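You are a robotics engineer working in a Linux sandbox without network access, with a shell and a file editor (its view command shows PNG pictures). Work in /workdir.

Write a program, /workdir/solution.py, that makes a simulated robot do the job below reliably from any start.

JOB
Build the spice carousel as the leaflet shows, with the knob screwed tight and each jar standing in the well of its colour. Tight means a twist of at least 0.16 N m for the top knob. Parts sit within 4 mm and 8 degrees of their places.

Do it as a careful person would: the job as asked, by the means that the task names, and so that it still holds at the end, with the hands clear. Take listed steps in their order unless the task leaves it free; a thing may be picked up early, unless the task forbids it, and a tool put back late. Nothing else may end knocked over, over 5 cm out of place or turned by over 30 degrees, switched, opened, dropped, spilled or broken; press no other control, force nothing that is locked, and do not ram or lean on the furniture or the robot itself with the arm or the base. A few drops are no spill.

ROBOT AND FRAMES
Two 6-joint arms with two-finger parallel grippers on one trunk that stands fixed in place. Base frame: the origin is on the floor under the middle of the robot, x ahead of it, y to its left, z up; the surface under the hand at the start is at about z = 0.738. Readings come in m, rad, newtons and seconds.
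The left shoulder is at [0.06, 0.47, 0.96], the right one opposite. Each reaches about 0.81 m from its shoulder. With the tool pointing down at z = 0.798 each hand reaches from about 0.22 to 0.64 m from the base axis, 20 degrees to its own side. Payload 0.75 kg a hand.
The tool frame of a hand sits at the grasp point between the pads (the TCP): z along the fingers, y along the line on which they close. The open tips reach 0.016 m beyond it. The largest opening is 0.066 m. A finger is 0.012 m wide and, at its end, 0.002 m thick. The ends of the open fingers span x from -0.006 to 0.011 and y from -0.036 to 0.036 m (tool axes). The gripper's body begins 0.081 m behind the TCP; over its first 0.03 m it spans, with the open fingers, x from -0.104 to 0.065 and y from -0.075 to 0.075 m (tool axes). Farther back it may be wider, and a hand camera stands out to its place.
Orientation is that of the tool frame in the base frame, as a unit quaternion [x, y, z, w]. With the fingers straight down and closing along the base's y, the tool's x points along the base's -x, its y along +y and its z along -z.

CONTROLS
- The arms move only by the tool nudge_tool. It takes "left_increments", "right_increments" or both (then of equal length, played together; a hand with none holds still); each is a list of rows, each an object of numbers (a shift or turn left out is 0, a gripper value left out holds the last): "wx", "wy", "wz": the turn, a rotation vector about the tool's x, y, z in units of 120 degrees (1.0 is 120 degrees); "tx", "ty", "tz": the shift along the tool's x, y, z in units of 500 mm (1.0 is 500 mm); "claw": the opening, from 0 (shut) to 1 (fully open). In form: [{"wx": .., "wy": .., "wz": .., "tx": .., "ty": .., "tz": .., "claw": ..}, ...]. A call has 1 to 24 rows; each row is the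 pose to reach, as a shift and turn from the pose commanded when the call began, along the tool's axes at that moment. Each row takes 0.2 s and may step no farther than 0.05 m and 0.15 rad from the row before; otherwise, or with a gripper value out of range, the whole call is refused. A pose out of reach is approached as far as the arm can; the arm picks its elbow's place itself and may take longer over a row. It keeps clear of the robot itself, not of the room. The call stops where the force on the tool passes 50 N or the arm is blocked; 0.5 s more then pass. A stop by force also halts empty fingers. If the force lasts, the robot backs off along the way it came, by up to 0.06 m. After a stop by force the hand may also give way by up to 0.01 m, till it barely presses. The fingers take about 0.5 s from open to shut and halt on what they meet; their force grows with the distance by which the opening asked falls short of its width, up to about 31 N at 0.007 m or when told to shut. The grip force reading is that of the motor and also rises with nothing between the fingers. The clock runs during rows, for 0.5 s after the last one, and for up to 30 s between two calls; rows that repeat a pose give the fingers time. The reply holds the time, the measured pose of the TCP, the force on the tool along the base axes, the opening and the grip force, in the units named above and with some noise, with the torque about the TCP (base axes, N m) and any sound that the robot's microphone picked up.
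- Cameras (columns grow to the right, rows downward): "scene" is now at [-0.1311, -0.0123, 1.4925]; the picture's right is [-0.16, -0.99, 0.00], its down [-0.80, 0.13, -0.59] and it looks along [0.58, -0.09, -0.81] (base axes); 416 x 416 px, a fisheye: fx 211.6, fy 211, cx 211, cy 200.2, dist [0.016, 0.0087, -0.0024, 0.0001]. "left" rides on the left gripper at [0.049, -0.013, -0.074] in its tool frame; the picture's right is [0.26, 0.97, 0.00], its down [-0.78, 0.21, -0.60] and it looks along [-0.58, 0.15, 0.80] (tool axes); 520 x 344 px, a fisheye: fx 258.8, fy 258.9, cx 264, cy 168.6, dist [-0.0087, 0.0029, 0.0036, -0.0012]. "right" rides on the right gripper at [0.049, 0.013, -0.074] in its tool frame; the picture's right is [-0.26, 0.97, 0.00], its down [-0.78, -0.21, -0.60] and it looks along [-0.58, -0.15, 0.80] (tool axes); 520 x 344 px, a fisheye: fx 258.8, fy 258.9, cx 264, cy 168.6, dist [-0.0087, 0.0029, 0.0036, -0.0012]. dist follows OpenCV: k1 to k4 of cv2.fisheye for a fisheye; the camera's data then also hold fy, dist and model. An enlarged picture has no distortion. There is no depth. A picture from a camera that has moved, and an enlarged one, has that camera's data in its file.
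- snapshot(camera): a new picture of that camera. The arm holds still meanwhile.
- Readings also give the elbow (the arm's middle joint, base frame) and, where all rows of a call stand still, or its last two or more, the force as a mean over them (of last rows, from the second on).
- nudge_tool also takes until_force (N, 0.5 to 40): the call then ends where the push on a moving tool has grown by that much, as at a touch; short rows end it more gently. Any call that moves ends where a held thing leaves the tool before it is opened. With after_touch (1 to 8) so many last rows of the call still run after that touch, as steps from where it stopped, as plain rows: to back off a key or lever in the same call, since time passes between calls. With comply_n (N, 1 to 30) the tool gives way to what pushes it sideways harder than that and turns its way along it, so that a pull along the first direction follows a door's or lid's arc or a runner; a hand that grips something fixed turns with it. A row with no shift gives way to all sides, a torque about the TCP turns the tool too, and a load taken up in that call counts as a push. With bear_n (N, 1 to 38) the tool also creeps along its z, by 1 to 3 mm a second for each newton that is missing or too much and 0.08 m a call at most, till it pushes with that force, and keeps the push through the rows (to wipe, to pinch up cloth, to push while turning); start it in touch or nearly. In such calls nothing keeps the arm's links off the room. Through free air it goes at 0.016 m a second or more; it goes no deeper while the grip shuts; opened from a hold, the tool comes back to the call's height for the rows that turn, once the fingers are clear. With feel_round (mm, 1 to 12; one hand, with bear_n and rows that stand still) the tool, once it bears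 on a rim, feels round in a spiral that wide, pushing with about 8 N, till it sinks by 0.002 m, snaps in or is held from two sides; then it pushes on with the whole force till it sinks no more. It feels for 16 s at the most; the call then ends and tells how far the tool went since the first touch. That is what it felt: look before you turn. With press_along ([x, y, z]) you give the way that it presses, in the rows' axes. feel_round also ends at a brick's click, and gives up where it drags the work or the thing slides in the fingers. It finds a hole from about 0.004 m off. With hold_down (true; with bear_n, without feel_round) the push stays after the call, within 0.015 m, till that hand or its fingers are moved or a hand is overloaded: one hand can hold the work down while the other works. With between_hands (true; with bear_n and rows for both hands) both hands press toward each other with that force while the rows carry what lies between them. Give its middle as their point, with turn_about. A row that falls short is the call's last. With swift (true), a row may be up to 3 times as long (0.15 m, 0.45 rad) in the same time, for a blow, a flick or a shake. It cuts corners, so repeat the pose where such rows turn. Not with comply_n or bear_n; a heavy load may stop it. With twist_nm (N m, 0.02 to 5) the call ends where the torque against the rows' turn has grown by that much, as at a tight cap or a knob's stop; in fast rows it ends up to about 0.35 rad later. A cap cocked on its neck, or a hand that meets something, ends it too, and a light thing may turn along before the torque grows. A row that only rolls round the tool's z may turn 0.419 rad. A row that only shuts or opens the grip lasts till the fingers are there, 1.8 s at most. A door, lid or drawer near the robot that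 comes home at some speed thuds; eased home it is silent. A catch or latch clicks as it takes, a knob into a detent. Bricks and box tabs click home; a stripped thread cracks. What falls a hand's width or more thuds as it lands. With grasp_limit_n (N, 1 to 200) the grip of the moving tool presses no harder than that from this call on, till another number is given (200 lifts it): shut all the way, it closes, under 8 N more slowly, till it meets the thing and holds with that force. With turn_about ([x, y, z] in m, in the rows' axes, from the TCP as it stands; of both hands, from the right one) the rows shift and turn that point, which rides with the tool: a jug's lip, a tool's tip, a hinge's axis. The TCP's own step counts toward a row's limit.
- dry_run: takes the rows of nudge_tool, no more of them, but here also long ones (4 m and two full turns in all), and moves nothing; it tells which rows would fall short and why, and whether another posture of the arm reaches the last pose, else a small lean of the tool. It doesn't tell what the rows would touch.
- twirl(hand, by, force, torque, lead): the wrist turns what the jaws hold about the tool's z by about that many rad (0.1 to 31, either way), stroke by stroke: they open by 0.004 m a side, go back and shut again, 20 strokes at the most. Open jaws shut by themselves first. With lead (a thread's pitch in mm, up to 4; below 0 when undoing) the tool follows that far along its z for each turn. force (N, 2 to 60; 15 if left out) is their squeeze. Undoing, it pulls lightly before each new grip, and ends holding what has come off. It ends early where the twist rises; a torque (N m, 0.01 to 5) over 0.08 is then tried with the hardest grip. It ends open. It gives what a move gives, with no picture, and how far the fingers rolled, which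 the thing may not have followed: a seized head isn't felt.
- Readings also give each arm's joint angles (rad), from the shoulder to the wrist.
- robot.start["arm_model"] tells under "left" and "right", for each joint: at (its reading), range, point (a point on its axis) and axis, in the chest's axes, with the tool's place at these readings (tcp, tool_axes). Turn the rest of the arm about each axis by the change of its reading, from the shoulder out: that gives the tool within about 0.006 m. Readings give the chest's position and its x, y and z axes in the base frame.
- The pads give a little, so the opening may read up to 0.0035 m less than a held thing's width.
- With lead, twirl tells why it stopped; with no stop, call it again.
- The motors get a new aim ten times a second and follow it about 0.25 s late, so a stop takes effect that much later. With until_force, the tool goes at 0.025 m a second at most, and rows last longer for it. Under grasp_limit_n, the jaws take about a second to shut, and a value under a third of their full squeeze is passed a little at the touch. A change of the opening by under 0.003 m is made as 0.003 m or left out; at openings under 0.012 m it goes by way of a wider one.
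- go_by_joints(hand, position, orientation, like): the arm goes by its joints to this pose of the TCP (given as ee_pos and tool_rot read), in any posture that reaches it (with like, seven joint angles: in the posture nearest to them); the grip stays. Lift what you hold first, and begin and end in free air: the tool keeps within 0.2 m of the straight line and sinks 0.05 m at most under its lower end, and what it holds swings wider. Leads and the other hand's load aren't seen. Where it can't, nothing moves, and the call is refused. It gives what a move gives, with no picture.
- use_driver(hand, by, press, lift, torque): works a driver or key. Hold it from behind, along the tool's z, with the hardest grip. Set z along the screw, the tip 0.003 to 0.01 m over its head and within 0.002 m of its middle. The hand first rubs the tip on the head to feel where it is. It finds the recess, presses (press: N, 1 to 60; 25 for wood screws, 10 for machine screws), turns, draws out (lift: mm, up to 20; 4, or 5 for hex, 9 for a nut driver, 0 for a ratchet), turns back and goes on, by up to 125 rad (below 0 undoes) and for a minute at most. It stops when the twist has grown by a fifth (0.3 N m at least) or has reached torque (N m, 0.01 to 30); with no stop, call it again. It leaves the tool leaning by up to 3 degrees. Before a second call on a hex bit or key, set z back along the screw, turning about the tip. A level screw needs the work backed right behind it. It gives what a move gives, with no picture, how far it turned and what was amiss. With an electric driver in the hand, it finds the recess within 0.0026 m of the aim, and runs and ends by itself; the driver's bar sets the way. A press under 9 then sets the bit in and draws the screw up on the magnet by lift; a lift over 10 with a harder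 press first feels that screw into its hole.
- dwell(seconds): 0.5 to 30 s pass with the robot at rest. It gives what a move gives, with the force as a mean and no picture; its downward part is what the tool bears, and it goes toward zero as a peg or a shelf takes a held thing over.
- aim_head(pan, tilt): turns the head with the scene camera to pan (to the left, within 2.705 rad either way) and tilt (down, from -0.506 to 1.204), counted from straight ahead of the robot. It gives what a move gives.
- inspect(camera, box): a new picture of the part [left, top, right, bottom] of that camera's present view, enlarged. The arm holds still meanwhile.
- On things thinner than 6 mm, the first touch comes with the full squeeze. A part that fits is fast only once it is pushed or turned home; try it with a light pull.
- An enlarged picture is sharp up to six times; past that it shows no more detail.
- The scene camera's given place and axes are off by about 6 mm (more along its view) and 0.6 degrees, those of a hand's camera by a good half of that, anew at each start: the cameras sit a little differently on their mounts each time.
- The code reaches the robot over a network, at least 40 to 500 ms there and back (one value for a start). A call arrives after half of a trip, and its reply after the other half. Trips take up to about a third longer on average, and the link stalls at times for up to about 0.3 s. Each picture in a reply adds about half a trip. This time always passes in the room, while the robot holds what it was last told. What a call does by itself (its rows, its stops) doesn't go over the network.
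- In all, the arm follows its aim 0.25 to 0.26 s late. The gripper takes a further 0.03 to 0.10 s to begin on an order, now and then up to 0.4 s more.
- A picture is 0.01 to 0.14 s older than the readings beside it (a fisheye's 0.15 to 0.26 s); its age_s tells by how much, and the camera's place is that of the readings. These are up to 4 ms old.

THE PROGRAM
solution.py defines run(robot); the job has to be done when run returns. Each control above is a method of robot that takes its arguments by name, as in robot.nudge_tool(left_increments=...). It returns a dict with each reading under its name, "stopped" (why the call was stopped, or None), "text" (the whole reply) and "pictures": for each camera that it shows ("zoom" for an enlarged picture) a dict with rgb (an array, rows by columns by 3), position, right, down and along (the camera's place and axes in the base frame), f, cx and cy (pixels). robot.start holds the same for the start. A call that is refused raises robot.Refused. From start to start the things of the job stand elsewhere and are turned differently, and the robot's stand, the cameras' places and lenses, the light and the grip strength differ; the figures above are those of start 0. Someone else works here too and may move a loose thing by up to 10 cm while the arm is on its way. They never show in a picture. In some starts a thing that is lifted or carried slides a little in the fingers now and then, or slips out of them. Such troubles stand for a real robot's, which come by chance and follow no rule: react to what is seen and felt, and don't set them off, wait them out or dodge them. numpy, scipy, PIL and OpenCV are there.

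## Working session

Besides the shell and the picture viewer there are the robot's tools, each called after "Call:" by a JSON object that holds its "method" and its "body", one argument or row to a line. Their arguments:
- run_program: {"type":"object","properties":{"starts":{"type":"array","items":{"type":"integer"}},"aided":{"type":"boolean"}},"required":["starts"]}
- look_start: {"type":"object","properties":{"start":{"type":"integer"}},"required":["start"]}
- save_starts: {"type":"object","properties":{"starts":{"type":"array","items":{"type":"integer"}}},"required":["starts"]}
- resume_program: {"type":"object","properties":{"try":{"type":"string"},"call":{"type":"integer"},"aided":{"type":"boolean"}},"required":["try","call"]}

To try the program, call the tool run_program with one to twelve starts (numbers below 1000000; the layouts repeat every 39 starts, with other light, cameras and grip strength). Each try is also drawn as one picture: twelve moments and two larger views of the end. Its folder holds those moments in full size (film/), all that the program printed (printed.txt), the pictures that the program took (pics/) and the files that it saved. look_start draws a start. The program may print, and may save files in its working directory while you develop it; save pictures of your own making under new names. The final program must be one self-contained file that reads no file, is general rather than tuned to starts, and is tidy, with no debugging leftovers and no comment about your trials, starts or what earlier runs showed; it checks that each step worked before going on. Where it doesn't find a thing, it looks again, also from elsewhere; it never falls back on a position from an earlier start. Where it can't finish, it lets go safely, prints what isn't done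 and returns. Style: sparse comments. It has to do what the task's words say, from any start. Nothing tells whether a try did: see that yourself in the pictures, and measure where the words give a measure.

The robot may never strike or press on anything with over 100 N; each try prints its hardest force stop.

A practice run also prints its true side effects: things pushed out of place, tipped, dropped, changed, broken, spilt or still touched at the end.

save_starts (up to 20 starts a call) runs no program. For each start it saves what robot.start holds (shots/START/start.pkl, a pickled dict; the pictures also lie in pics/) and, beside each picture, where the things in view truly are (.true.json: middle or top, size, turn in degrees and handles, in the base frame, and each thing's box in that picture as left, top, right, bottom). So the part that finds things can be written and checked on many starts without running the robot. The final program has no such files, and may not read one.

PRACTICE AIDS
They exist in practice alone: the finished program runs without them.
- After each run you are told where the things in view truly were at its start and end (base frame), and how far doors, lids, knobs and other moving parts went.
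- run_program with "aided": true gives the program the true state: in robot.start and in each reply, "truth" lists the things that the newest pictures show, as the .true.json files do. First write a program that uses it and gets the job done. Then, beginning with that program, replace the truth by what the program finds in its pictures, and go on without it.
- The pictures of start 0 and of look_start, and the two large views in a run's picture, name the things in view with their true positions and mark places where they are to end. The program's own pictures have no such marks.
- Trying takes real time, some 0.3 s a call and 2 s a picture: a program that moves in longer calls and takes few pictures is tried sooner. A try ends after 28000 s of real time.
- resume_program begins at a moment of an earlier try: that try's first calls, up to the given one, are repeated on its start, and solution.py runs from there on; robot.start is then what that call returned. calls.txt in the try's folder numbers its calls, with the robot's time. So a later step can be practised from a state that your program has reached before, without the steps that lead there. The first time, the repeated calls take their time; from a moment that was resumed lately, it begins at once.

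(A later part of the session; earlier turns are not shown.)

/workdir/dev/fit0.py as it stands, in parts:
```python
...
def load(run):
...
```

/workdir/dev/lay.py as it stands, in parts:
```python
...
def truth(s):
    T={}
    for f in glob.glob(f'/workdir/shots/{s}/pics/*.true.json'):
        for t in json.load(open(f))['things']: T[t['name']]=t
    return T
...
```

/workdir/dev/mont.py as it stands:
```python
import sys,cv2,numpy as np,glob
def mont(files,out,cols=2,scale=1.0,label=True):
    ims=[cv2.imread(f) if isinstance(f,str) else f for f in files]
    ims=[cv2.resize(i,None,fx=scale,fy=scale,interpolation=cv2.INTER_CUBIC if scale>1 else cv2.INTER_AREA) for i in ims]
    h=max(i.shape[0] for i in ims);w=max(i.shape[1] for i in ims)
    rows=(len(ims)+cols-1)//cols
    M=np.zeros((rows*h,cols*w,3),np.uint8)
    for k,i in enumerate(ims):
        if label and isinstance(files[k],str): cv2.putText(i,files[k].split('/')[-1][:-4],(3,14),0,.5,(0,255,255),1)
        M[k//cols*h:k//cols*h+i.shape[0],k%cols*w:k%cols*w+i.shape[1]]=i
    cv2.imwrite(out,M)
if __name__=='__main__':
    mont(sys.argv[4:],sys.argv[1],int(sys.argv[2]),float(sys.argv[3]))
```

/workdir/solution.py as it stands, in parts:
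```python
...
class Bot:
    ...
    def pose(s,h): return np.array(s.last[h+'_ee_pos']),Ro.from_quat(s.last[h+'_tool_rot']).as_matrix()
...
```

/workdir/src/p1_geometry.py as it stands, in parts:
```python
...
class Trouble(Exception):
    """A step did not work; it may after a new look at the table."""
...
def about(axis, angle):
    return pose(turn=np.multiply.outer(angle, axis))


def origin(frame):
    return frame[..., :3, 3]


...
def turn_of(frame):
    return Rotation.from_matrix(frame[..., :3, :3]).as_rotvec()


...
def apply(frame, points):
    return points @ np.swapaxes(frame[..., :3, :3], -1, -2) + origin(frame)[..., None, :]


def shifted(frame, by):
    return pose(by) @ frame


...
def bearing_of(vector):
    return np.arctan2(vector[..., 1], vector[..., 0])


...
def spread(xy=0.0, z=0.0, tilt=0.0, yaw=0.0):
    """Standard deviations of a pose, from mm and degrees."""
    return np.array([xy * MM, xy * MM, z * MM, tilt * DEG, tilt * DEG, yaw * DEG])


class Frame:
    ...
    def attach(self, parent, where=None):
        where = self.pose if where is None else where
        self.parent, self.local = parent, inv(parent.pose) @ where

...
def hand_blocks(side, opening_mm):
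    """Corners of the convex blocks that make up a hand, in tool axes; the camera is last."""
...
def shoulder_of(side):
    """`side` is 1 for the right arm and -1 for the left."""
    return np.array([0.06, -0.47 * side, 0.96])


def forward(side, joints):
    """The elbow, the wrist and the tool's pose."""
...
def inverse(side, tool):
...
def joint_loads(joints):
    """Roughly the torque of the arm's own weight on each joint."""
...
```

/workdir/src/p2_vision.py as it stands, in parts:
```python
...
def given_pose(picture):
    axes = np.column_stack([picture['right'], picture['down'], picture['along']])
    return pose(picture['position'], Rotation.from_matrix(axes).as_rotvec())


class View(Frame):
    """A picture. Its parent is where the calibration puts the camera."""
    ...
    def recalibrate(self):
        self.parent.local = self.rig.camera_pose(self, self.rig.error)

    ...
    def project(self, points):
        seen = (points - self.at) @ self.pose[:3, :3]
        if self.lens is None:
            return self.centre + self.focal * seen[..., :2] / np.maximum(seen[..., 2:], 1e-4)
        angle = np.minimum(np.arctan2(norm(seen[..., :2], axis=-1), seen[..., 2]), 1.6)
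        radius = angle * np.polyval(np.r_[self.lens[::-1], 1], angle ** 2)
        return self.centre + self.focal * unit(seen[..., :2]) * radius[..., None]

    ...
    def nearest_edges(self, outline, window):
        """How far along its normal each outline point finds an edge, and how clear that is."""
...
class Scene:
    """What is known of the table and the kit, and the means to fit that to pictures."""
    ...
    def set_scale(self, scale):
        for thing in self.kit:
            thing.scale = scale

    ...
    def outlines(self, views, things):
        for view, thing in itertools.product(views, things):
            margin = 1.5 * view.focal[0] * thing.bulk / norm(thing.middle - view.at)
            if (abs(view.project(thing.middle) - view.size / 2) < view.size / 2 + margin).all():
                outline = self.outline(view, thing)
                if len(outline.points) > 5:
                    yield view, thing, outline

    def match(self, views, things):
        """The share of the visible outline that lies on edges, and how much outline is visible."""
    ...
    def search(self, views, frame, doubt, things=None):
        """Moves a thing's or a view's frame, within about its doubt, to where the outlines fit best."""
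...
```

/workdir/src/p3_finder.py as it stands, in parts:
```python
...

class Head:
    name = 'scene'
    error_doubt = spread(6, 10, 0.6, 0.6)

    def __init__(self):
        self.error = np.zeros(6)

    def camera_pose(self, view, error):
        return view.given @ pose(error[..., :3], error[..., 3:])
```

```bash
cd /workdir && python3 - <<'E'
s=open('src/p3_finder.py').read()
i=s.index('class Head:')
open('src/p3_finder.py','w').write(s[:i])
E
cat > src/p4_robot.py <<'E'
# ---------------------------------------------------------------- driving the robot

class Link:
    """The robot and its newest readings."""

    def __init__(self, robot):
        self.robot, self.readings = robot, dict(robot.start)

    def call(self, control, **arguments):
        try:
            reply = getattr(self.robot, control)(**arguments)
        except self.robot.Refused as refusal:
            raise Trouble(f'{control} was refused: {refusal}') from refusal
        self.readings.update(reply)
        return reply


class Camera:
    """A camera with the errors of whatever carries it."""

    def look(self):
        self.wide = self.view_of(self.link.call('snapshot', camera=self.name)['pictures'][self.name])
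        return self.wide

    def enlarge(self, point, radius):
        """An enlarged picture of a ball in the last full one."""
        wide = self.wide
        half = int(np.clip(wide.focal[0] * np.arctan2(radius, norm(point - wide.at)), 22, 160))
        left, top = np.clip(wide.project(point) - half, 0, wide.size - 2 * half).astype(int).tolist()
        reply = self.link.call('inspect', camera=self.name, box=[left, top, left + 2 * half, top + 2 * half])
        return self.view_of(reply['pictures']['zoom'])


class Head(Camera):
    name = 'scene'
    error_doubt = spread(6, 10, 0.6, 0.6)

    def __init__(self, link):
        self.link, self.error = link, np.zeros(6)

    def camera_pose(self, view, error):
        return view.given @ pose(error[..., :3], error[..., 3:])

    def view_of(self, picture):
        return View(picture, self)


class Lag:
    """Learns how far each joint rests from its aim, by its load and the way it came."""
    noise = np.array([1, 1.2, 1.5, 3, 3, 3]) * 1e-3

    def __init__(self):
        self.weights = np.array([[0, -3, 0, 0], [8, -3, 1.7, -1.7], [8, -4, 0, 0],
                                 [0, -2, 0, 0], [2, -3, 0, 0], [0, -3, 0, 0]]) * 1e-3
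        self.doubt = np.tile(np.diag([3e-3, 2e-3, 7e-4, 7e-4]) ** 2, (6, 1, 1))

    @staticmethod
    def features(joints, ways):
        loads = joint_loads(joints)
        return np.stack([np.ones_like(ways), ways, loads, ways * abs(loads)], -1)

    def __call__(self, joints, ways):
        return (self.features(joints, ways) * self.weights).sum(-1)

    def learn(self, joints, ways, lags, moved):
        features, surprise = self.features(joints, ways), lags - self(joints, ways)
        self.doubt[:, 0, 0] += 5e-4 ** 2
        for k in np.flatnonzero(moved | (surprise * ways < 0)):
            reach = self.doubt[k] @ features[k]
            gain = reach / (features[k] @ reach + self.noise[k] ** 2)
            self.weights[k] += gain * surprise[k]
            self.doubt[k] -= np.outer(gain, reach)


class Arm(Frame, Camera):
    """As a frame, the true pose of the tool. The errors are those of the joints' zeros,
    their sag under load, the shoulder's place and the camera's seat."""
    error_doubt = np.r_[np.array([1.2, 1.2, 1.2, 3, 3, 3, 0, 0.05, 0.15, 0.3, 0.3, 0]) * DEG,
                        np.full(3, 6 * MM), spread(3, 4, 0.3, 0.3)]

    def __init__(self, link, name):
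        super().__init__()
        self.link, self.name, self.side = link, name, 1 if name == 'right' else -1
        self.error, self.lag = np.zeros(len(self.error_doubt)), Lag()
        self.error[7:9] = 0.02 * DEG, 0.15 * DEG
        self.shoulder = shoulder_of(self.side)
        self.mount = inv(self.read_pose()) @ given_pose(link.readings['pictures'][name])
        self.rest = inverse(self.side, pose(self.shoulder + [0.25, 0, 0.15], np.pi * Y))
        self.lose_aim()

    def reading(self, what):
        return np.array(self.link.readings[f'{self.name}_{what}'])

    def read_pose(self):
        return pose(self.reading('ee_pos'), Rotation.from_quat(self.reading('tool_rot')).as_rotvec())

    def read(self):
        self.joints = inverse(self.side, self.read_pose())
        self.opening = float(self.reading('width'))
        self.local = self.tool_at(self.joints)

    def lose_aim(self):
        self.read()
        self.ways, self.aim_known = np.zeros(6), False
        self.aim = self.joints - self.lag(self.joints, self.ways)

    def tool_at(self, joints, error=None):
        error = self.error if error is None else error
        true = joints + error[..., :6] + error[..., 6:12] * joint_loads(joints)
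        return shifted(forward(self.side, true)[2], error[..., 12:15])

    def joints_for(self, tool):
        joints = inverse(self.side, shifted(tool, -self.error[12:15])) - self.error[:6]
        return joints - self.error[6:12] * joint_loads(joints)

    def camera_pose(self, view, error):
        seat = inv(forward(self.side, view.joints)[2]) @ view.given
        return self.tool_at(view.joints, error) @ seat @ pose(error[..., 15:18], error[..., 18:])

    def view_of(self, picture):
        self.read()
        blocks = hand_blocks(self.side, round(self.opening / MM))[:-1]
        return View(picture, self, self.joints, [apply(self.pose, block) for block in blocks])

    def act(self, control, **arguments):
        reply = self.link.call(control, **arguments)
        self.read()
        if reply['stopped']:
            self.lose_aim()
            raise Trouble(f'the {self.name} arm stopped: {reply["stopped"]}')
        return reply

    def look(self):
        self.act('dwell', seconds=0.8)
        return super().look()

    def send(self, aims, claw=None, **options):
        moves = inv(forward(self.side, self.aim)[2]) @ forward(self.side, aims)[2]
        values = np.hstack([origin(moves) / 0.5, turn_of(moves) / (120 * DEG)])
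        rows = [dict(zip(('tx', 'ty', 'tz', 'wx', 'wy', 'wz'), row)) for row in values.tolist()]
        if claw is not None:
            rows[0]['claw'] = claw
        self.act('nudge_tool', **{f'{self.name}_increments': rows}, **options)
        self.aim = aims[-1]

    def follow(self, path, pace=0.028, learn=True):
        """Goes through these joint angles by `pace` metres a row, with the joints' lag made up for."""
        path = paced(self.side, np.vstack([self.joints, path]), pace, 0.1)
        aims, ways, turned_at = [], self.ways, path[0]
        for here, there in zip(path, path[1:]):
            onward = np.where(abs(there - here) > 4e-4, np.sign(there - here), ways)
            if (onward != ways)[:3].any() and pace < 0.02:
                aims.append(here - self.lag(here, onward))
            ways, turned_at = onward, np.where(onward != ways, here, turned_at)
            aims.append(there - self.lag(there, ways))
        for first in range(0, len(aims), 24):
            self.send(np.array(aims[first:first + 24]))
        self.ways = ways
        if learn and self.aim_known:
            self.lag.learn(self.joints, ways, self.joints - self.aim, (self.joints - turned_at) * ways > 2e-3)

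    def line(self, start, goal):
        """Joint angles along the straight way between two poses of the tool."""
        move = inv(start) @ goal
        shares = np.linspace(0, 1, 2 + int(norm(origin(move)) / 0.01 + norm(turn_of(move)) / 0.05))[:, None]
        return self.joints_for(start @ pose(shares * origin(move), shares * turn_of(move)))

    def slide(self, goal, pace=0.008, learn=True):
        self.follow(self.line(self.pose, goal), pace, learn)

    def miss(self, goal, point):
        return (apply(goal, point[None]) - apply(self.pose, point[None]))[0]

    def settle(self, goal, point=0.01 * Z, within=0.5 * MM):
        """Corrects the pose till this point of the tool stands over its goal."""
        for _ in range(6):
            miss = self.miss(goal, point)
            if norm(miss[:2]) < within and abs(miss[2]) < 2 * within:
                return
            self.slide(goal)

    def set_opening(self, opening, **options):
        self.send(np.tile(self.aim, (3, 1)), float(np.clip(opening / FULL_OPENING, 0, 1)), **options)

    def find_aim(self):
        """Gives the motors a known aim again, at the place of rest."""
        rest = forward(self.side, self.rest)[2]
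        self.act('go_by_joints', hand=self.name, position=origin(rest).tolist(),
                 orientation=Rotation.from_matrix(rest[:3, :3]).as_quat().tolist(),
                 like=np.insert(self.rest, 2, 0).tolist())
        self.aim, self.aim_known = self.rest, True


def paced(side, corners, shift, turn):
    """A path of joint angles cut into even steps of at most this shift and turn."""
    fine = np.vstack([np.linspace(here, there, 2 + int(abs(there - here).max() / 0.05))[:-1]
                      for here, there in zip(corners, corners[1:])] + [corners[-1]])
    tools = forward(side, fine)[2]
    moves = inv(tools[:-1]) @ tools[1:]
    costs = np.max([norm(origin(moves), axis=1) / shift, norm(turn_of(moves), axis=1) / turn,
                    abs(np.diff(fine, axis=0)).max(1) / turn], 0)
    spent = np.r_[0, np.cumsum(costs + 1e-9)]
    steps = np.linspace(0, spent[-1], 2 + int(spent[-1]))
    return np.column_stack([np.interp(steps, spent, joint) for joint in fine.T])


E
cat > dev/wrap.py <<'E'


# ---- dev wrapper
import pickle as _pk, time as _time, traceback as _tb, os as _os
np.set_printoptions(precision=2,suppress=True,linewidth=200)
class _Rec:
    def __init__(s,robot,old=None,upto=0):
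        s.r=robot;s.Refused=robot.Refused;s.old=old[1][:upto] if old else [];s.start=old[0] if old else robot.start;s.log=[];s.truth={}
    def __getattr__(s,n):
        def f(**k):
            if len(s.log)<len(s.old):
                e=s.old[len(s.log)];assert e[0]==n,(len(s.log),e[0],n);r=e[2]
            else:
                try: r=getattr(s.r,n)(**k)
                except s.Refused as x: r=str(x)
            s.log.append((n,k,r))
            if isinstance(r,str): raise s.Refused(r)
            s.truth.update({t['name']:t for t in r.get('truth',[])})
            return r
        return f
_run=run
def run(robot):
    global REC
    REC=_Rec(robot,*( (_pk.load(open(RESUME[0],'rb')),RESUME[1]) if RESUME else ()))
    try: _run(REC)
    except Exception: print(_tb.format_exc()[-1500:])
    finally:
        _pk.dump((REC.start,REC.log),open('log.pkl','wb'));print('calls',len(REC.log),'cpu',round(_time.process_time()))
E
cat > dev/e1.py <<'E'
def run(robot):
    link=Link(robot);head=Head(link);arms=[Arm(link,n) for n in('left','right')]
    link.call('aim_head',pan=0.0,tilt=0.9)
    for a in arms:
        a.slide(shifted(a.pose,Z*max(0,1.06-a.at[2])),0.025);a.follow(a.rest);a.find_aim()
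    head.look()
    for x in (.33,.62):
        for y in (.42,.14,-.14,-.42): head.enlarge(np.array([x,y,.77]),.21)
    for a in arms:
        for x,y,z,az,lean,spin in ((.42,.40,.95,0,0,0),(.36,.2,1.04,0,0,90),(.36,.08,1.04,0,0,-110),(.48,.3,.97,0,0,-60),(.42,.25,.96,45,35,-150),(.46,.3,.97,-40,35,150)):
            p=np.array([x,-a.side*y,z]);h=bearing_of(p-a.shoulder)
            T=pose(p)@about(Z,h+a.side*az*DEG)@about(Y,np.pi-lean*DEG)@about(Z,a.side*spin*DEG)
            q=a.joints_for(T);q=np.clip(q,JOINT_LOW,JOINT_HIGH);T=a.tool_at(q)
            a.follow(q);o=[a.miss(T,.01*Z)]
            for i in range(3): a.slide(T);o.append(a.miss(T,.01*Z))
            a.look();o.append(a.miss(T,.01*Z))
            if a.side>0: print(*(np.array(o)*1e3).round(1))
        a.follow(a.rest)
E
cat > dev/build.sh <<'E'
#!/bin/bash
# build.sh final | build.sh dev [extra.py...]   (RESUME="('path',n)")
cd /workdir
if [ "$1" = final ]; then cat src/p[0-9]*.py > solution.py; exit; fi
shift
( cat src/p[0-9]*.py; for f in "$@"; do echo; cat $f; done; echo "RESUME=${RESUME:-None}"; cat dev/wrap.py ) > solution.py
E
chmod +x dev/build.sh; dev/build.sh dev dev/e1.py; python3 -c "import solution"; df -h /workdir | tail -1
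```

```text
/dev/vda        252G  1.6G   80G   2% /
```

Call:
{"method": "run_program", "body": {
  "starts": [1],
  "aided": true
}}

```text
start 1: the program ran to its end; ended at 164 s after 100 calls; force stops 0; side effects: none; picture: runs/010_start1/film.png
truly, at the start (base frame, m): carousel foot middle [0.429, 0.017, 0.846], turned -89.0 degrees; thrust bearing middle [0.356, -0.128, 0.749], turned -5.0 degrees; wooden column middle [0.454, -0.15, 0.774], turned 131.0 degrees; paprika jar middle [0.427, 0.228, 0.776], turned 166.0 degrees; turmeric jar middle [0.301, -0.367, 0.776], turned 144.0 degrees; oregano jar middle [0.332, 0.442, 0.776], turned -11.0 degrees; cumin jar middle [0.269, -0.161, 0.776], turned 26.0 degrees; ginger jar middle [0.566, -0.121, 0.776], turned 147.0 degrees; large carousel tray middle [0.601, 0.416, 0.76], turned -118.0 degrees; cayenne jar middle [0.315, 0.009, 0.776], turned -104.0 degrees; sumac jar middle [0.538, 0.126, 0.776], turned -13.0 degrees; cloves jar middle [0.564, 0.231, 0.776], turned 66.0 degrees; nutmeg jar middle [0.322, 0.373, 0.776], turned -107.0 degrees; small carousel tray middle [0.463, -0.267, 0.781], turned 83.0 degrees; top knob middle [0.347, 0.21, 0.754], turned -124.0 degrees; leaflet middle [0.746, -0.028, 0.877], turned -91.0 degrees
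truly, at the end (base frame, m): carousel foot middle [0.429, 0.017, 0.846], turned -89.0 degrees; thrust bearing middle [0.356, -0.128, 0.749], turned -5.0 degrees; wooden column middle [0.454, -0.15, 0.774], turned 131.0 degrees; paprika jar middle [0.427, 0.228, 0.776], turned 166.0 degrees; turmeric jar middle [0.301, -0.367, 0.776], turned 144.0 degrees; oregano jar middle [0.332, 0.442, 0.776], turned -11.0 degrees; cumin jar middle [0.269, -0.161, 0.776], turned 26.0 degrees; ginger jar middle [0.566, -0.121, 0.776], turned 147.0 degrees; large carousel tray middle [0.601, 0.416, 0.76], turned -118.0 degrees; cayenne jar middle [0.315, 0.009, 0.776], turned -104.0 degrees; sumac jar middle [0.538, 0.126, 0.776], turned -13.0 degrees; cloves jar middle [0.564, 0.231, 0.776], turned 66.0 degrees; nutmeg jar middle [0.322, 0.373, 0.776], turned -107.0 degrees; small carousel tray middle [0.463, -0.267, 0.781], turned 83.0 degrees; top knob middle [0.347, 0.21, 0.754], turned -124.0 degrees
[ 0.8  1.1 -3. ] [ 0.8 -0.2  2. ] [-0.  -0.6 -0.9] [-0.2 -0.1  0.8] [ 0.  -0.1  1.1]
[-0.8 -1.1  3.2] [-0.7 -0.4  1.4] [-1.5  0.1 -0.7] [ 0.1  0.6 -1.4] [ 0.1  0.6 -1.4]
[1.  0.1 2.7] [0.1 1.  1.2] [-0.6 -1.3 -4.6] [-0.5  0.3  0.9] [-0.3  0.3  1.9]
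[-0.7  0.6  1.6] [ 0.4 -1.   0.9] [-0.4 -0.1  0.6] [ 0.5 -0.3  0.5] [ 0.5 -0.3  0.5]
[-1.   0.7 -1.7] [-1.1  0.4 -0.2] [-0.2 -0.7 -1.9] [-0.1  0.3  0.9] [-0.1  0.3  0.9]
[-0.4 -0.   4. ] [-0.2 -0.1 -1.2] [1.1 0.4 0.7] [ 1.3 -0.   0.8] [1.3 0.1 0.8]
calls 100 cpu 1
```

```bash
cd /workdir && sed -i 's/            if a.side>0: print.*/            pass/' dev/e1.py && echo "    link.call('aim_head',pan=2.7,tilt=-0.5)" >> dev/e1.py && dev/build.sh dev dev/e1.py
```

```text
(no output)
```

Call:
{"method": "run_program", "body": {
  "starts": [51,52,53,55,57,59,62,66,70,75],
  "aided": true
}}

```text
start 51: the program ran to its end; ended at 167 s after 101 calls; force stops 0; side effects: none; picture: runs/011_start51/film.png
truly, at the start (base frame, m): carousel foot middle [0.482, 0.054, 0.853], turned 168.0 degrees; thrust bearing middle [0.323, 0.051, 0.742], turned -31.0 degrees; wooden column middle [0.616, 0.079, 0.77], turned -51.0 degrees; paprika jar middle [0.502, 0.508, 0.773], turned 60.0 degrees; turmeric jar middle [0.452, -0.086, 0.773], turned -67.0 degrees; oregano jar middle [0.378, 0.377, 0.773], turned 6.0 degrees; cumin jar middle [0.394, -0.375, 0.773], turned -47.0 degrees; ginger jar middle [0.359, -0.259, 0.773], turned 179.0 degrees; large carousel tray middle [0.516, 0.281, 0.755], turned -89.0 degrees; cayenne jar middle [0.527, -0.093, 0.773], turned 24.0 degrees; sumac jar middle [0.478, -0.167, 0.773], turned -8.0 degrees; cloves jar middle [0.312, -0.029, 0.773], turned -167.0 degrees; nutmeg jar middle [0.364, 0.218, 0.773], turned 59.0 degrees; small carousel tray middle [0.535, -0.344, 0.778], turned -83.0 degrees; top knob middle [0.302, 0.145, 0.747], turned -167.0 degrees
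truly, at the end (base frame, m): carousel foot middle [0.482, 0.054, 0.853], turned 168.0 degrees; thrust bearing middle [0.323, 0.051, 0.742], turned -31.0 degrees; wooden column middle [0.616, 0.079, 0.77], turned -51.0 degrees; turmeric jar middle [0.452, -0.086, 0.773], turned -67.0 degrees; oregano jar middle [0.378, 0.377, 0.773], turned 6.0 degrees; cumin jar middle [0.394, -0.375, 0.773], turned -47.0 degrees; ginger jar middle [0.359, -0.259, 0.773], turned 179.0 degrees; large carousel tray middle [0.516, 0.281, 0.755], turned -89.0 degrees; cayenne jar middle [0.527, -0.093, 0.773], turned 24.0 degrees; sumac jar middle [0.478, -0.167, 0.773], turned -8.0 degrees; cloves jar middle [0.312, -0.029, 0.773], turned -167.0 degrees; nutmeg jar middle [0.364, 0.218, 0.773], turned 59.0 degrees; small carousel tray middle [0.535, -0.344, 0.778], turned -83.0 degrees
calls 101 cpu 1

start 52: the program ran to its end; ended at 162 s after 101 calls; force stops 0; side effects: none; picture: runs/011_start52/film.png
truly, at the start (base frame, m): carousel foot middle [0.438, -0.109, 0.843], turned -85.0 degrees; thrust bearing middle [0.308, -0.003, 0.746], turned 33.0 degrees; wooden column middle [0.607, -0.175, 0.77], turned -110.0 degrees; paprika jar middle [0.422, 0.089, 0.773], turned 55.0 degrees; turmeric jar middle [0.324, -0.472, 0.773], turned 70.0 degrees; oregano jar middle [0.442, 0.268, 0.773], turned -100.0 degrees; cumin jar middle [0.632, -0.072, 0.773], turned -87.0 degrees; ginger jar middle [0.437, -0.253, 0.773], turned -145.0 degrees; large carousel tray middle [0.601, 0.272, 0.757], turned 93.0 degrees; cayenne jar middle [0.548, 0.003, 0.773], turned -3.0 degrees; sumac jar middle [0.458, 0.342, 0.773], turned 141.0 degrees; cloves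 jar middle [0.402, 0.164, 0.773], turned -117.0 degrees; nutmeg jar middle [0.585, 0.121, 0.773], turned 116.0 degrees; small carousel tray middle [0.488, -0.435, 0.778], turned -132.0 degrees; top knob middle [0.273, -0.358, 0.751], turned 10.0 degrees
truly, at the end (base frame, m): carousel foot middle [0.438, -0.109, 0.843], turned -85.0 degrees; thrust bearing middle [0.308, -0.003, 0.746], turned 33.0 degrees; wooden column middle [0.607, -0.175, 0.77], turned -110.0 degrees; paprika jar middle [0.422, 0.089, 0.773], turned 55.0 degrees; turmeric jar middle [0.324, -0.472, 0.773], turned 70.0 degrees; oregano jar middle [0.442, 0.268, 0.773], turned -100.0 degrees; cumin jar middle [0.632, -0.072, 0.773], turned -87.0 degrees; ginger jar middle [0.437, -0.253, 0.773], turned -145.0 degrees; large carousel tray middle [0.601, 0.272, 0.757], turned 93.0 degrees; cayenne jar middle [0.548, 0.003, 0.773], turned -3.0 degrees; sumac jar middle [0.458, 0.342, 0.773], turned 141.0 degrees; cloves jar middle [0.402, 0.164, 0.773], turned -117.0 degrees; nutmeg jar middle [0.585, 0.121, 0.773], turned 116.0 degrees; small carousel tray middle [0.488, -0.435, 0.778], turned -132.0 degrees; top knob middle [0.273, -0.358, 0.751], turned 10.0 degrees
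calls 101 cpu 1

start 53: the program ran to its end; ended at 169 s after 101 calls; force stops 0; side effects: none; picture: runs/011_start53/film.png
truly, at the start (base frame, m): carousel foot middle [0.488, 0.046, 0.855], turned -85.0 degrees; thrust bearing middle [0.302, 0.08, 0.751], turned 66.0 degrees; wooden column middle [0.644, 0.202, 0.777], turned 134.0 degrees; paprika jar middle [0.571, 0.263, 0.78], turned 89.0 degrees; turmeric jar middle [0.294, -0.226, 0.78], turned 106.0 degrees; oregano jar middle [0.384, 0.172, 0.78], turned -123.0 degrees; cumin jar middle [0.31, -0.09, 0.78], turned 163.0 degrees; ginger jar middle [0.374, -0.008, 0.78], turned -65.0 degrees; large carousel tray middle [0.594, 0.42, 0.763], turned 162.0 degrees; cayenne jar middle [0.512, -0.095, 0.78], turned -151.0 degrees; sumac jar middle [0.412, 0.443, 0.78], turned 102.0 degrees; cloves jar middle [0.617, 0.064, 0.78], turned -3.0 degrees; nutmeg jar middle [0.484, 0.258, 0.78], turned -5.0 degrees; small carousel tray middle [0.536, -0.308, 0.785], turned -134.0 degrees; top knob middle [0.57, 0.187, 0.756], turned 63.0 degrees
truly, at the end (base frame, m): carousel foot middle [0.488, 0.046, 0.855], turned -85.0 degrees; thrust bearing middle [0.302, 0.08, 0.751], turned 66.0 degrees; wooden column middle [0.644, 0.202, 0.777], turned 134.0 degrees; paprika jar middle [0.571, 0.263, 0.78], turned 89.0 degrees; turmeric jar middle [0.294, -0.226, 0.78], turned 106.0 degrees; oregano jar middle [0.384, 0.172, 0.78], turned -123.0 degrees; cumin jar middle [0.31, -0.09, 0.78], turned 163.0 degrees; ginger jar middle [0.374, -0.008, 0.78], turned -65.0 degrees; large carousel tray middle [0.594, 0.42, 0.763], turned 162.0 degrees; cayenne jar middle [0.512, -0.095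, 0.78], turned -151.0 degrees; sumac jar middle [0.412, 0.443, 0.78], turned 102.0 degrees; cloves jar middle [0.617, 0.064, 0.78], turned -3.0 degrees; nutmeg jar middle [0.484, 0.258, 0.78], turned -5.0 degrees; small carousel tray middle [0.536, -0.308, 0.785], turned -134.0 degrees; top knob middle [0.57, 0.187, 0.756], turned 63.0 degrees
calls 101 cpu 1

start 55: the program ran to its end; ended at 198 s after 101 calls; force stops 0; side effects: none; picture: runs/011_start55/film.png
truly, at the start (base frame, m): carousel foot middle [0.557, -0.142, 0.844], turned -97.0 degrees; thrust bearing middle [0.391, 0.12, 0.748], turned -136.0 degrees; wooden column middle [0.572, -0.03, 0.772], turned -12.0 degrees; paprika jar middle [0.43, -0.014, 0.775], turned 103.0 degrees; turmeric jar middle [0.473, -0.264, 0.775], turned 93.0 degrees; oregano jar middle [0.431, 0.347, 0.775], turned -50.0 degrees; cumin jar middle [0.351, -0.221, 0.775], turned -65.0 degrees; ginger jar middle [0.272, -0.323, 0.775], turned -88.0 degrees; large carousel tray middle [0.692, 0.167, 0.759], turned 11.0 degrees; cayenne jar middle [0.289, -0.421, 0.775], turned 88.0 degrees; sumac jar middle [0.354, -0.147, 0.775], turned 42.0 degrees; cloves jar middle [0.28, -0.029, 0.775], turned 2.0 degrees; nutmeg jar middle [0.485, 0.251, 0.775], turned -94.0 degrees; small carousel tray middle [0.458, -0.497, 0.779], turned -42.0 degrees; top knob middle [0.485, -0.349, 0.752], turned -82.0 degrees; leaflet middle [0.741, -0.224, 0.876], turned -94.0 degrees
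truly, at the end (base frame, m): carousel foot middle [0.557, -0.142, 0.844], turned -97.0 degrees; thrust bearing middle [0.391, 0.12, 0.748], turned -136.0 degrees; wooden column middle [0.572, -0.03, 0.772], turned -12.0 degrees; paprika jar middle [0.43, -0.014, 0.775], turned 103.0 degrees; turmeric jar middle [0.473, -0.264, 0.775], turned 93.0 degrees; oregano jar middle [0.431, 0.347, 0.775], turned -50.0 degrees; cumin jar middle [0.351, -0.221, 0.775], turned -65.0 degrees; ginger jar middle [0.272, -0.323, 0.775], turned -88.0 degrees; large carousel tray middle [0.692, 0.167, 0.759], turned 11.0 degrees; cayenne jar middle [0.289, -0.421, 0.775], turned 88.0 degrees; sumac jar middle [0.354, -0.147, 0.775], turned 42.0 degrees; cloves jar middle [0.28, -0.029, 0.775], turned 2.0 degrees; nutmeg jar middle [0.485, 0.251, 0.775], turned -94.0 degrees; small carousel tray middle [0.458, -0.497, 0.779], turned -42.0 degrees; top knob middle [0.485, -0.349, 0.752], turned -82.0 degrees
calls 101 cpu 1

start 57: the program ran to its end; ended at 163 s after 101 calls; force stops 0; side effects: none; picture: runs/011_start57/film.png
truly, at the start (base frame, m): carousel foot middle [0.47, 0.137, 0.85], turned -106.0 degrees; thrust bearing middle [0.444, 0.431, 0.754], turned -166.0 degrees; wooden column middle [0.48, 0.032, 0.778], turned 3.0 degrees; paprika jar middle [0.605, 0.267, 0.781], turned 77.0 degrees; turmeric jar middle [0.309, 0.142, 0.781], turned 125.0 degrees; oregano jar middle [0.46, 0.278, 0.781], turned 108.0 degrees; cumin jar middle [0.311, -0.029, 0.781], turned 61.0 degrees; ginger jar middle [0.655, 0.103, 0.781], turned 139.0 degrees; large carousel tray middle [0.57, 0.565, 0.765], turned 1.0 degrees; cayenne jar middle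 [0.435, -0.226, 0.781], turned -93.0 degrees; sumac jar middle [0.52, 0.35, 0.781], turned -82.0 degrees; cloves jar middle [0.348, 0.524, 0.781], turned -36.0 degrees; nutmeg jar middle [0.541, 0.264, 0.781], turned 171.0 degrees; small carousel tray middle [0.59, -0.253, 0.786], turned 109.0 degrees; top knob middle [0.456, -0.069, 0.759], turned 66.0 degrees
truly, at the end (base frame, m): carousel foot middle [0.47, 0.137, 0.85], turned -106.0 degrees; thrust bearing middle [0.444, 0.431, 0.754], turned -166.0 degrees; wooden column middle [0.48, 0.032, 0.778], turned 3.0 degrees; paprika jar middle [0.605, 0.267, 0.781], turned 77.0 degrees; turmeric jar middle [0.309, 0.142, 0.781], turned 125.0 degrees; oregano jar middle [0.46, 0.278, 0.781], turned 108.0 degrees; cumin jar middle [0.311, -0.029, 0.781], turned 61.0 degrees; ginger jar middle [0.655, 0.103, 0.781], turned 139.0 degrees; large carousel tray middle [0.57, 0.565, 0.765], turned 1.0 degrees; cayenne jar middle [0.435, -0.226, 0.781], turned -93.0 degrees; sumac jar middle [0.52, 0.35, 0.781], turned -82.0 degrees; nutmeg jar middle [0.541, 0.264, 0.781], turned 171.0 degrees; small carousel tray middle [0.59, -0.253, 0.786], turned 109.0 degrees; top knob middle [0.456, -0.069, 0.759], turned 66.0 degrees
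calls 101 cpu 1

start 59: the program ran to its end; ended at 175 s after 101 calls; force stops 0; side effects: none; picture: runs/011_start59/film.png
truly, at the start (base frame, m): carousel foot middle [0.504, -0.07, 0.837], turned -97.0 degrees; thrust bearing middle [0.494, 0.252, 0.739], turned 33.0 degrees; wooden column middle [0.617, -0.28, 0.764], turned 138.0 degrees; paprika jar middle [0.455, 0.143, 0.767], turned -14.0 degrees; turmeric jar middle [0.293, -0.402, 0.767], turned -80.0 degrees; oregano jar middle [0.356, 0.14, 0.767], turned 169.0 degrees; cumin jar middle [0.306, -0.279, 0.767], turned 137.0 degrees; ginger jar middle [0.358, -0.437, 0.767], turned 10.0 degrees; large carousel tray middle [0.644, 0.179, 0.751], turned 80.0 degrees; cayenne jar middle [0.512, -0.248, 0.767], turned -124.0 degrees; sumac jar middle [0.318, -0.032, 0.767], turned 151.0 degrees; cloves jar middle [0.607, -0.215, 0.767], turned -130.0 degrees; nutmeg jar middle [0.499, 0.351, 0.767], turned -95.0 degrees; small carousel tray middle [0.498, -0.452, 0.771], turned 168.0 degrees; top knob middle [0.394, -0.256, 0.744], turned -131.0 degrees
truly, at the end (base frame, m): carousel foot middle [0.504, -0.07, 0.837], turned -97.0 degrees; thrust bearing middle [0.494, 0.252, 0.739], turned 33.0 degrees; wooden column middle [0.617, -0.28, 0.764], turned 138.0 degrees; paprika jar middle [0.455, 0.143, 0.767], turned -14.0 degrees; turmeric jar middle [0.293, -0.402, 0.767], turned -80.0 degrees; oregano jar middle [0.356, 0.14, 0.767], turned 169.0 degrees; cumin jar middle [0.306, -0.279, 0.767], turned 137.0 degrees; ginger jar middle [0.358, -0.437, 0.767], turned 10.0 degrees; large carousel tray middle [0.644, 0.179, 0.751], turned 80.0 degrees; cayenne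 jar middle [0.512, -0.248, 0.767], turned -124.0 degrees; sumac jar middle [0.318, -0.032, 0.767], turned 151.0 degrees; cloves jar middle [0.607, -0.215, 0.767], turned -130.0 degrees; nutmeg jar middle [0.499, 0.351, 0.767], turned -95.0 degrees; small carousel tray middle [0.498, -0.452, 0.771], turned 168.0 degrees; top knob middle [0.394, -0.256, 0.744], turned -131.0 degrees
calls 101 cpu 1

start 62: the program ran to its end; ended at 195 s after 101 calls; force stops 0; side effects: none; picture: runs/011_start62/film.png
truly, at the start (base frame, m): carousel foot middle [0.517, 0.039, 0.854], turned -94.0 degrees; thrust bearing middle [0.385, 0.204, 0.747], turned 27.0 degrees; wooden column middle [0.607, -0.152, 0.774], turned 40.0 degrees; paprika jar middle [0.303, 0.164, 0.777], turned -150.0 degrees; turmeric jar middle [0.374, -0.036, 0.777], turned 114.0 degrees; oregano jar middle [0.375, 0.544, 0.777], turned -25.0 degrees; cumin jar middle [0.31, -0.275, 0.777], turned -108.0 degrees; ginger jar middle [0.299, 0.055, 0.777], turned -142.0 degrees; large carousel tray middle [0.554, 0.442, 0.759], turned 59.0 degrees; cayenne jar middle [0.523, -0.161, 0.777], turned 35.0 degrees; sumac jar middle [0.521, 0.183, 0.777], turned -104.0 degrees; cloves jar middle [0.601, 0.217, 0.777], turned -14.0 degrees; nutmeg jar middle [0.385, 0.39, 0.777], turned -15.0 degrees; small carousel tray middle [0.509, -0.315, 0.782], turned -59.0 degrees; top knob middle [0.304, -0.126, 0.752], turned -106.0 degrees
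truly, at the end (base frame, m): carousel foot middle [0.517, 0.039, 0.854], turned -94.0 degrees; thrust bearing middle [0.385, 0.204, 0.747], turned 27.0 degrees; wooden column middle [0.607, -0.152, 0.774], turned 40.0 degrees; paprika jar middle [0.303, 0.164, 0.777], turned -150.0 degrees; turmeric jar middle [0.374, -0.036, 0.777], turned 114.0 degrees; oregano jar middle [0.375, 0.544, 0.777], turned -25.0 degrees; cumin jar middle [0.31, -0.275, 0.777], turned -108.0 degrees; ginger jar middle [0.299, 0.055, 0.777], turned -142.0 degrees; large carousel tray middle [0.554, 0.442, 0.759], turned 59.0 degrees; cayenne jar middle [0.523, -0.161, 0.777], turned 35.0 degrees; sumac jar middle [0.521, 0.183, 0.777], turned -104.0 degrees; cloves jar middle [0.601, 0.217, 0.777], turned -14.0 degrees; nutmeg jar middle [0.385, 0.39, 0.777], turned -15.0 degrees; small carousel tray middle [0.509, -0.315, 0.782], turned -59.0 degrees; top knob middle [0.304, -0.126, 0.752], turned -106.0 degrees
calls 101 cpu 1

start 66: the program ran to its end; ended at 172 s after 101 calls; force stops 0; side effects: none; picture: runs/011_start66/film.png
truly, at the start (base frame, m): carousel foot middle [0.499, 0.063, 0.847], turned -88.0 degrees; thrust bearing middle [0.349, 0.137, 0.741], turned 40.0 degrees; wooden column middle [0.382, -0.169, 0.768], turned 1.0 degrees; paprika jar middle [0.586, 0.185, 0.771], turned 122.0 degrees; turmeric jar middle [0.5, -0.08, 0.771], turned 93.0 degrees; oregano jar middle [0.384, 0.255, 0.771], turned -18.0 degrees; cumin jar middle [0.326, -0.238, 0.771], turned 142.0 degrees; ginger jar middle [0.647, -0.018, 0.771], turned 154.0 degrees; large carousel tray middle [0.666, 0.357, 0.753], turned -136.0 degrees; cayenne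 jar middle [0.385, 0.029, 0.771], turned 53.0 degrees; sumac jar middle [0.562, -0.048, 0.771], turned -10.0 degrees; cloves jar middle [0.464, 0.247, 0.771], turned -28.0 degrees; nutmeg jar middle [0.399, 0.422, 0.771], turned 38.0 degrees; small carousel tray middle [0.54, -0.208, 0.776], turned 103.0 degrees; top knob middle [0.305, -0.021, 0.746], turned -113.0 degrees
truly, at the end (base frame, m): carousel foot middle [0.499, 0.063, 0.847], turned -88.0 degrees; thrust bearing middle [0.349, 0.137, 0.741], turned 40.0 degrees; wooden column middle [0.382, -0.169, 0.768], turned 1.0 degrees; paprika jar middle [0.586, 0.185, 0.771], turned 122.0 degrees; turmeric jar middle [0.5, -0.08, 0.771], turned 93.0 degrees; oregano jar middle [0.384, 0.255, 0.771], turned -18.0 degrees; cumin jar middle [0.326, -0.238, 0.771], turned 142.0 degrees; ginger jar middle [0.647, -0.018, 0.771], turned 154.0 degrees; large carousel tray middle [0.666, 0.357, 0.753], turned -136.0 degrees; cayenne jar middle [0.385, 0.029, 0.771], turned 53.0 degrees; sumac jar middle [0.562, -0.048, 0.771], turned -10.0 degrees; cloves jar middle [0.464, 0.247, 0.771], turned -28.0 degrees; nutmeg jar middle [0.399, 0.422, 0.771], turned 38.0 degrees; small carousel tray middle [0.54, -0.208, 0.776], turned 103.0 degrees; top knob middle [0.305, -0.021, 0.746], turned -113.0 degrees
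calls 101 cpu 1

start 70: the program ran to its end; ended at 185 s after 101 calls; force stops 0; side effects: none; picture: runs/011_start70/film.png
truly, at the start (base frame, m): carousel foot middle [0.434, 0.031, 0.845], turned 128.0 degrees; thrust bearing middle [0.392, 0.162, 0.744], turned -9.0 degrees; wooden column middle [0.589, 0.223, 0.77], turned -107.0 degrees; paprika jar middle [0.53, 0.532, 0.773], turned -160.0 degrees; turmeric jar middle [0.383, -0.139, 0.773], turned -29.0 degrees; oregano jar middle [0.319, 0.417, 0.773], turned 15.0 degrees; cumin jar middle [0.32, -0.338, 0.773], turned -37.0 degrees; ginger jar middle [0.3, 0.077, 0.773], turned -121.0 degrees; large carousel tray middle [0.492, 0.379, 0.756], turned -87.0 degrees; cayenne jar middle [0.364, -0.22, 0.773], turned -74.0 degrees; sumac jar middle [0.576, -0.043, 0.773], turned -164.0 degrees; cloves jar middle [0.487, 0.232, 0.773], turned -66.0 degrees; nutmeg jar middle [0.299, 0.307, 0.773], turned -103.0 degrees; small carousel tray middle [0.53, -0.226, 0.777], turned -159.0 degrees; top knob middle [0.325, 0.241, 0.749], turned 100.0 degrees
truly, at the end (base frame, m): carousel foot middle [0.434, 0.031, 0.845], turned 128.0 degrees; wooden column middle [0.589, 0.223, 0.77], turned -107.0 degrees; paprika jar middle [0.53, 0.532, 0.773], turned -160.0 degrees; turmeric jar middle [0.383, -0.139, 0.773], turned -29.0 degrees; oregano jar middle [0.319, 0.417, 0.773], turned 15.0 degrees; cumin jar middle [0.32, -0.338, 0.773], turned -37.0 degrees; ginger jar middle [0.3, 0.077, 0.773], turned -121.0 degrees; large carousel tray middle [0.492, 0.379, 0.756], turned -87.0 degrees; cayenne jar middle [0.364, -0.22, 0.773], turned -74.0 degrees; sumac jar middle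 [0.576, -0.043, 0.773], turned -164.0 degrees; cloves jar middle [0.487, 0.232, 0.773], turned -66.0 degrees; nutmeg jar middle [0.299, 0.307, 0.773], turned -103.0 degrees; small carousel tray middle [0.53, -0.226, 0.777], turned -159.0 degrees; top knob middle [0.325, 0.241, 0.749], turned 100.0 degrees
calls 101 cpu 1

start 75: the program ran to its end; ended at 165 s after 101 calls; force stops 0; side effects: none; picture: runs/011_start75/film.png
truly, at the start (base frame, m): carousel foot middle [0.544, -0.081, 0.839], turned 4.0 degrees; thrust bearing middle [0.404, 0.097, 0.743], turned 176.0 degrees; wooden column middle [0.473, 0.07, 0.767], turned 79.0 degrees; paprika jar middle [0.496, 0.202, 0.77], turned -160.0 degrees; turmeric jar middle [0.342, -0.34, 0.77], turned -100.0 degrees; oregano jar middle [0.445, 0.295, 0.77], turned 147.0 degrees; cumin jar middle [0.377, -0.204, 0.77], turned 37.0 degrees; ginger jar middle [0.42, -0.013, 0.77], turned 154.0 degrees; large carousel tray middle [0.627, 0.342, 0.754], turned -104.0 degrees; cayenne jar middle [0.526, -0.242, 0.77], turned -64.0 degrees; sumac jar middle [0.312, -0.014, 0.77], turned -88.0 degrees; cloves jar middle [0.391, -0.119, 0.77], turned -9.0 degrees; nutmeg jar middle [0.559, 0.142, 0.77], turned 63.0 degrees; small carousel tray middle [0.639, -0.457, 0.775], turned 177.0 degrees; top knob middle [0.308, -0.176, 0.748], turned 115.0 degrees
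truly, at the end (base frame, m): carousel foot middle [0.544, -0.081, 0.839], turned 4.0 degrees; thrust bearing middle [0.404, 0.097, 0.743], turned 176.0 degrees; wooden column middle [0.473, 0.07, 0.767], turned 79.0 degrees; paprika jar middle [0.496, 0.202, 0.77], turned -160.0 degrees; turmeric jar middle [0.342, -0.34, 0.77], turned -100.0 degrees; oregano jar middle [0.445, 0.295, 0.77], turned 147.0 degrees; cumin jar middle [0.377, -0.204, 0.77], turned 37.0 degrees; ginger jar middle [0.42, -0.013, 0.77], turned 154.0 degrees; large carousel tray middle [0.627, 0.342, 0.754], turned -104.0 degrees; cayenne jar middle [0.526, -0.242, 0.77], turned -64.0 degrees; sumac jar middle [0.312, -0.014, 0.77], turned -88.0 degrees; cloves jar middle [0.391, -0.119, 0.77], turned -9.0 degrees; nutmeg jar middle [0.559, 0.142, 0.77], turned 63.0 degrees; small carousel tray middle [0.639, -0.457, 0.775], turned 177.0 degrees; top knob middle [0.308, -0.176, 0.748], turned 115.0 degrees
calls 101 cpu 1
```

```bash
cd /workdir && cat > dev/load.py <<'E'
import pickle,time,sys,glob,os
for _f in sorted(glob.glob('/workdir/src/p[0-9]*.py')): exec(compile(open(_f).read(),_f,'exec'))
np.set_printoptions(precision=2,suppress=True,linewidth=220)
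NAMES={'carousel foot':'foot','thrust bearing':'bearing','wooden column':'column','large carousel tray':'large tray','small carousel tray':'small tray','top knob':'knob'}
NAMES.update({s+' jar':c+' jar' for s,c in zip('paprika turmeric oregano cumin ginger cayenne sumac cloves nutmeg'.split(),LOWER+UPPER)})
def tpose(t): return pose([*t['centre'][:2],t['foot_top_z'][0]],Z*(t['yaw']-90)*DEG)
def readlog(run):
    st,log=pickle.load(open(f'/workdir/runs/{run}/log.pkl','rb'))
    T={}
    for r in [st]+[e[2] for e in log if not isinstance(e[2],str)]:
        for t in r.get('truth',[]):
            if t['name'] in NAMES: T.setdefault(NAMES[t['name']],t)
    return st,log,T
def views_of(run):
    st,log,T=readlog(run)
    class R: start=st
    link=Link(R);cams={'scene':Head(link),'left':Arm(link,'left'),'right':Arm(link,'right')};V=[]
    for n,k,r in log:
        link.readings.update(r)
        if n in('snapshot','inspect'): V.append(cams[k['camera']].view_of(r['pictures']['zoom' if n=='inspect' else k['camera']]))
    return cams,V,T
def draw(sc,v,things=None,z=1):
    im=cv2.resize(v.image,None,fx=z,fy=z,interpolation=cv2.INTER_CUBIC).clip(0,255).astype(np.uint8)[...,::-1].copy()
    for _,t,o in sc.outlines([v],things or sc.things):
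        off,cl=v.nearest_edges(o,2)
        for p,g in zip(o.pixels,cl*(abs(off)<1.5)):
            x,y=np.round((p+.5)*z-.5).astype(int);im[y:y+1+(z>1),x:x+1+(z>1)]=(0,255,0) if g>.5 else (255,0,255)
    return im
sys.path.insert(0,'/workdir/dev')
from mont import mont
E
cat > dev/t7.py <<'E'
exec(open('/workdir/dev/load.py').read())
runs=[os.path.basename(r) for r in sorted(glob.glob('../runs/01[01]_*'))]
ims=[];D=[]
for run in runs:
    cams,V,T=views_of(run);sc=Scene();sc.set_scale(T['foot']['size'][2]/.2179);sc.table.local=pose(Z*T['foot']['foot_top_z'][0])
    for t in sc.kit:t.attach(sc.table,tpose(T[t.name]))
    tiles=V[1:9];t0=time.time()
    sc.search([tiles[6]],tiles[6],spread(6,10,.7,.7),sc.things);cams['scene'].error=np.r_[origin(tiles[6].local),turn_of(tiles[6].local)];tiles[6].local=np.eye(4)
    for v in tiles:v.recalibrate()
    sc.fit(tiles,sc.things,{t:spread(.5,0,0,1) for t in sc.things},(8,5,3,2),[cams['scene']])
    o=[sc.match(tiles,sc.things)[0]];t1=time.time()
    for v in V[9:]:
        sc.search([v],v,spread(12,12,4,4),sc.things);sc.fit([v],sc.things,{v:spread(20,20,5,5)},(6,4,3,2,1.5));o.append(sc.match([v],sc.things)[0])
    print(run,np.array(o),round(t1-t0,1),round(time.time()-t1,1),cams['scene'].error/spread(1,1,1,1))
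    ims+=[draw(sc,V[10])]
mont(ims,'m.png',4,.85)
E
cd dev && python3 t7.py
```

```text
010_start1 [0.88 0.87 0.82 0.84 0.81 0.89 0.9  0.86 0.87 0.92 0.83 0.91 0.89] 0.6 3.5 [-2.71 -2.5   7.03 -0.25 -0.7   0.54]
011_start51 [0.83 0.73 0.87 0.86 0.82 0.78 0.86 0.87 0.87 0.88 0.76 0.82 0.86] 0.6 3.4 [-5.08  1.03  2.51  0.6  -0.02 -0.09]
011_start52 [0.86 0.9  0.86 0.86 0.82 0.9  0.93 0.91 0.9  0.89 0.79 0.93 0.95] 0.6 3.4 [ 2.02  3.22  0.73 -0.54 -0.17 -0.08]
011_start53 [0.85 0.91 0.91 0.92 0.86 0.94 0.91 0.91 0.92 0.87 0.83 0.83 0.92] 0.6 3.4 [-3.18 -2.24 -6.31 -0.17 -0.22 -0.62]
011_start55 [0.88 0.9  0.92 0.86 0.8  0.89 0.87 0.9  0.92 0.93 0.81 0.91 0.9 ] 0.5 3.3 [-1.68 -0.87  7.31  0.52 -0.05  0.08]
011_start57 [0.88 0.89 0.86 0.87 0.8  0.9  0.88 0.86 0.89 0.78 0.77 0.89 0.92] 0.5 3.2 [ -4.02   2.97 -10.99  -0.06   0.2   -0.56]
011_start59 [0.87 0.82 0.85 0.86 0.8  0.92 0.91 0.94 0.88 0.87 0.81 0.92 0.93] 0.5 3.3 [ 6.05 -0.28 -1.5   0.51 -0.47  0.1 ]
011_start62 [0.86 0.91 0.89 0.9  0.8  0.88 0.87 0.86 0.92 0.83 0.8  0.88 0.9 ] 0.5 3.4 [-1.12  2.93 -6.29 -0.04 -0.51 -0.06]
011_start66 [0.86 0.91 0.89 0.91 0.88 0.91 0.91 0.96 0.86 0.88 0.8  0.85 0.89] 0.6 3.4 [ 1.22 -1.54 -2.65  0.23  0.02 -0.1 ]
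011_start70 [0.87 0.82 0.87 0.87 0.81 0.9  0.88 0.9  0.88 0.81 0.81 0.89 0.88] 0.6 3.4 [-4.   -3.46 11.73  0.43  0.1  -0.08]
011_start75 [0.87 0.85 0.86 0.81 0.85 0.83 0.92 0.92 0.84 0.86 0.82 0.86 0.87] 0.6 3.4 [ 7.31  1.6  -8.3   0.28  0.31 -0.01]
```

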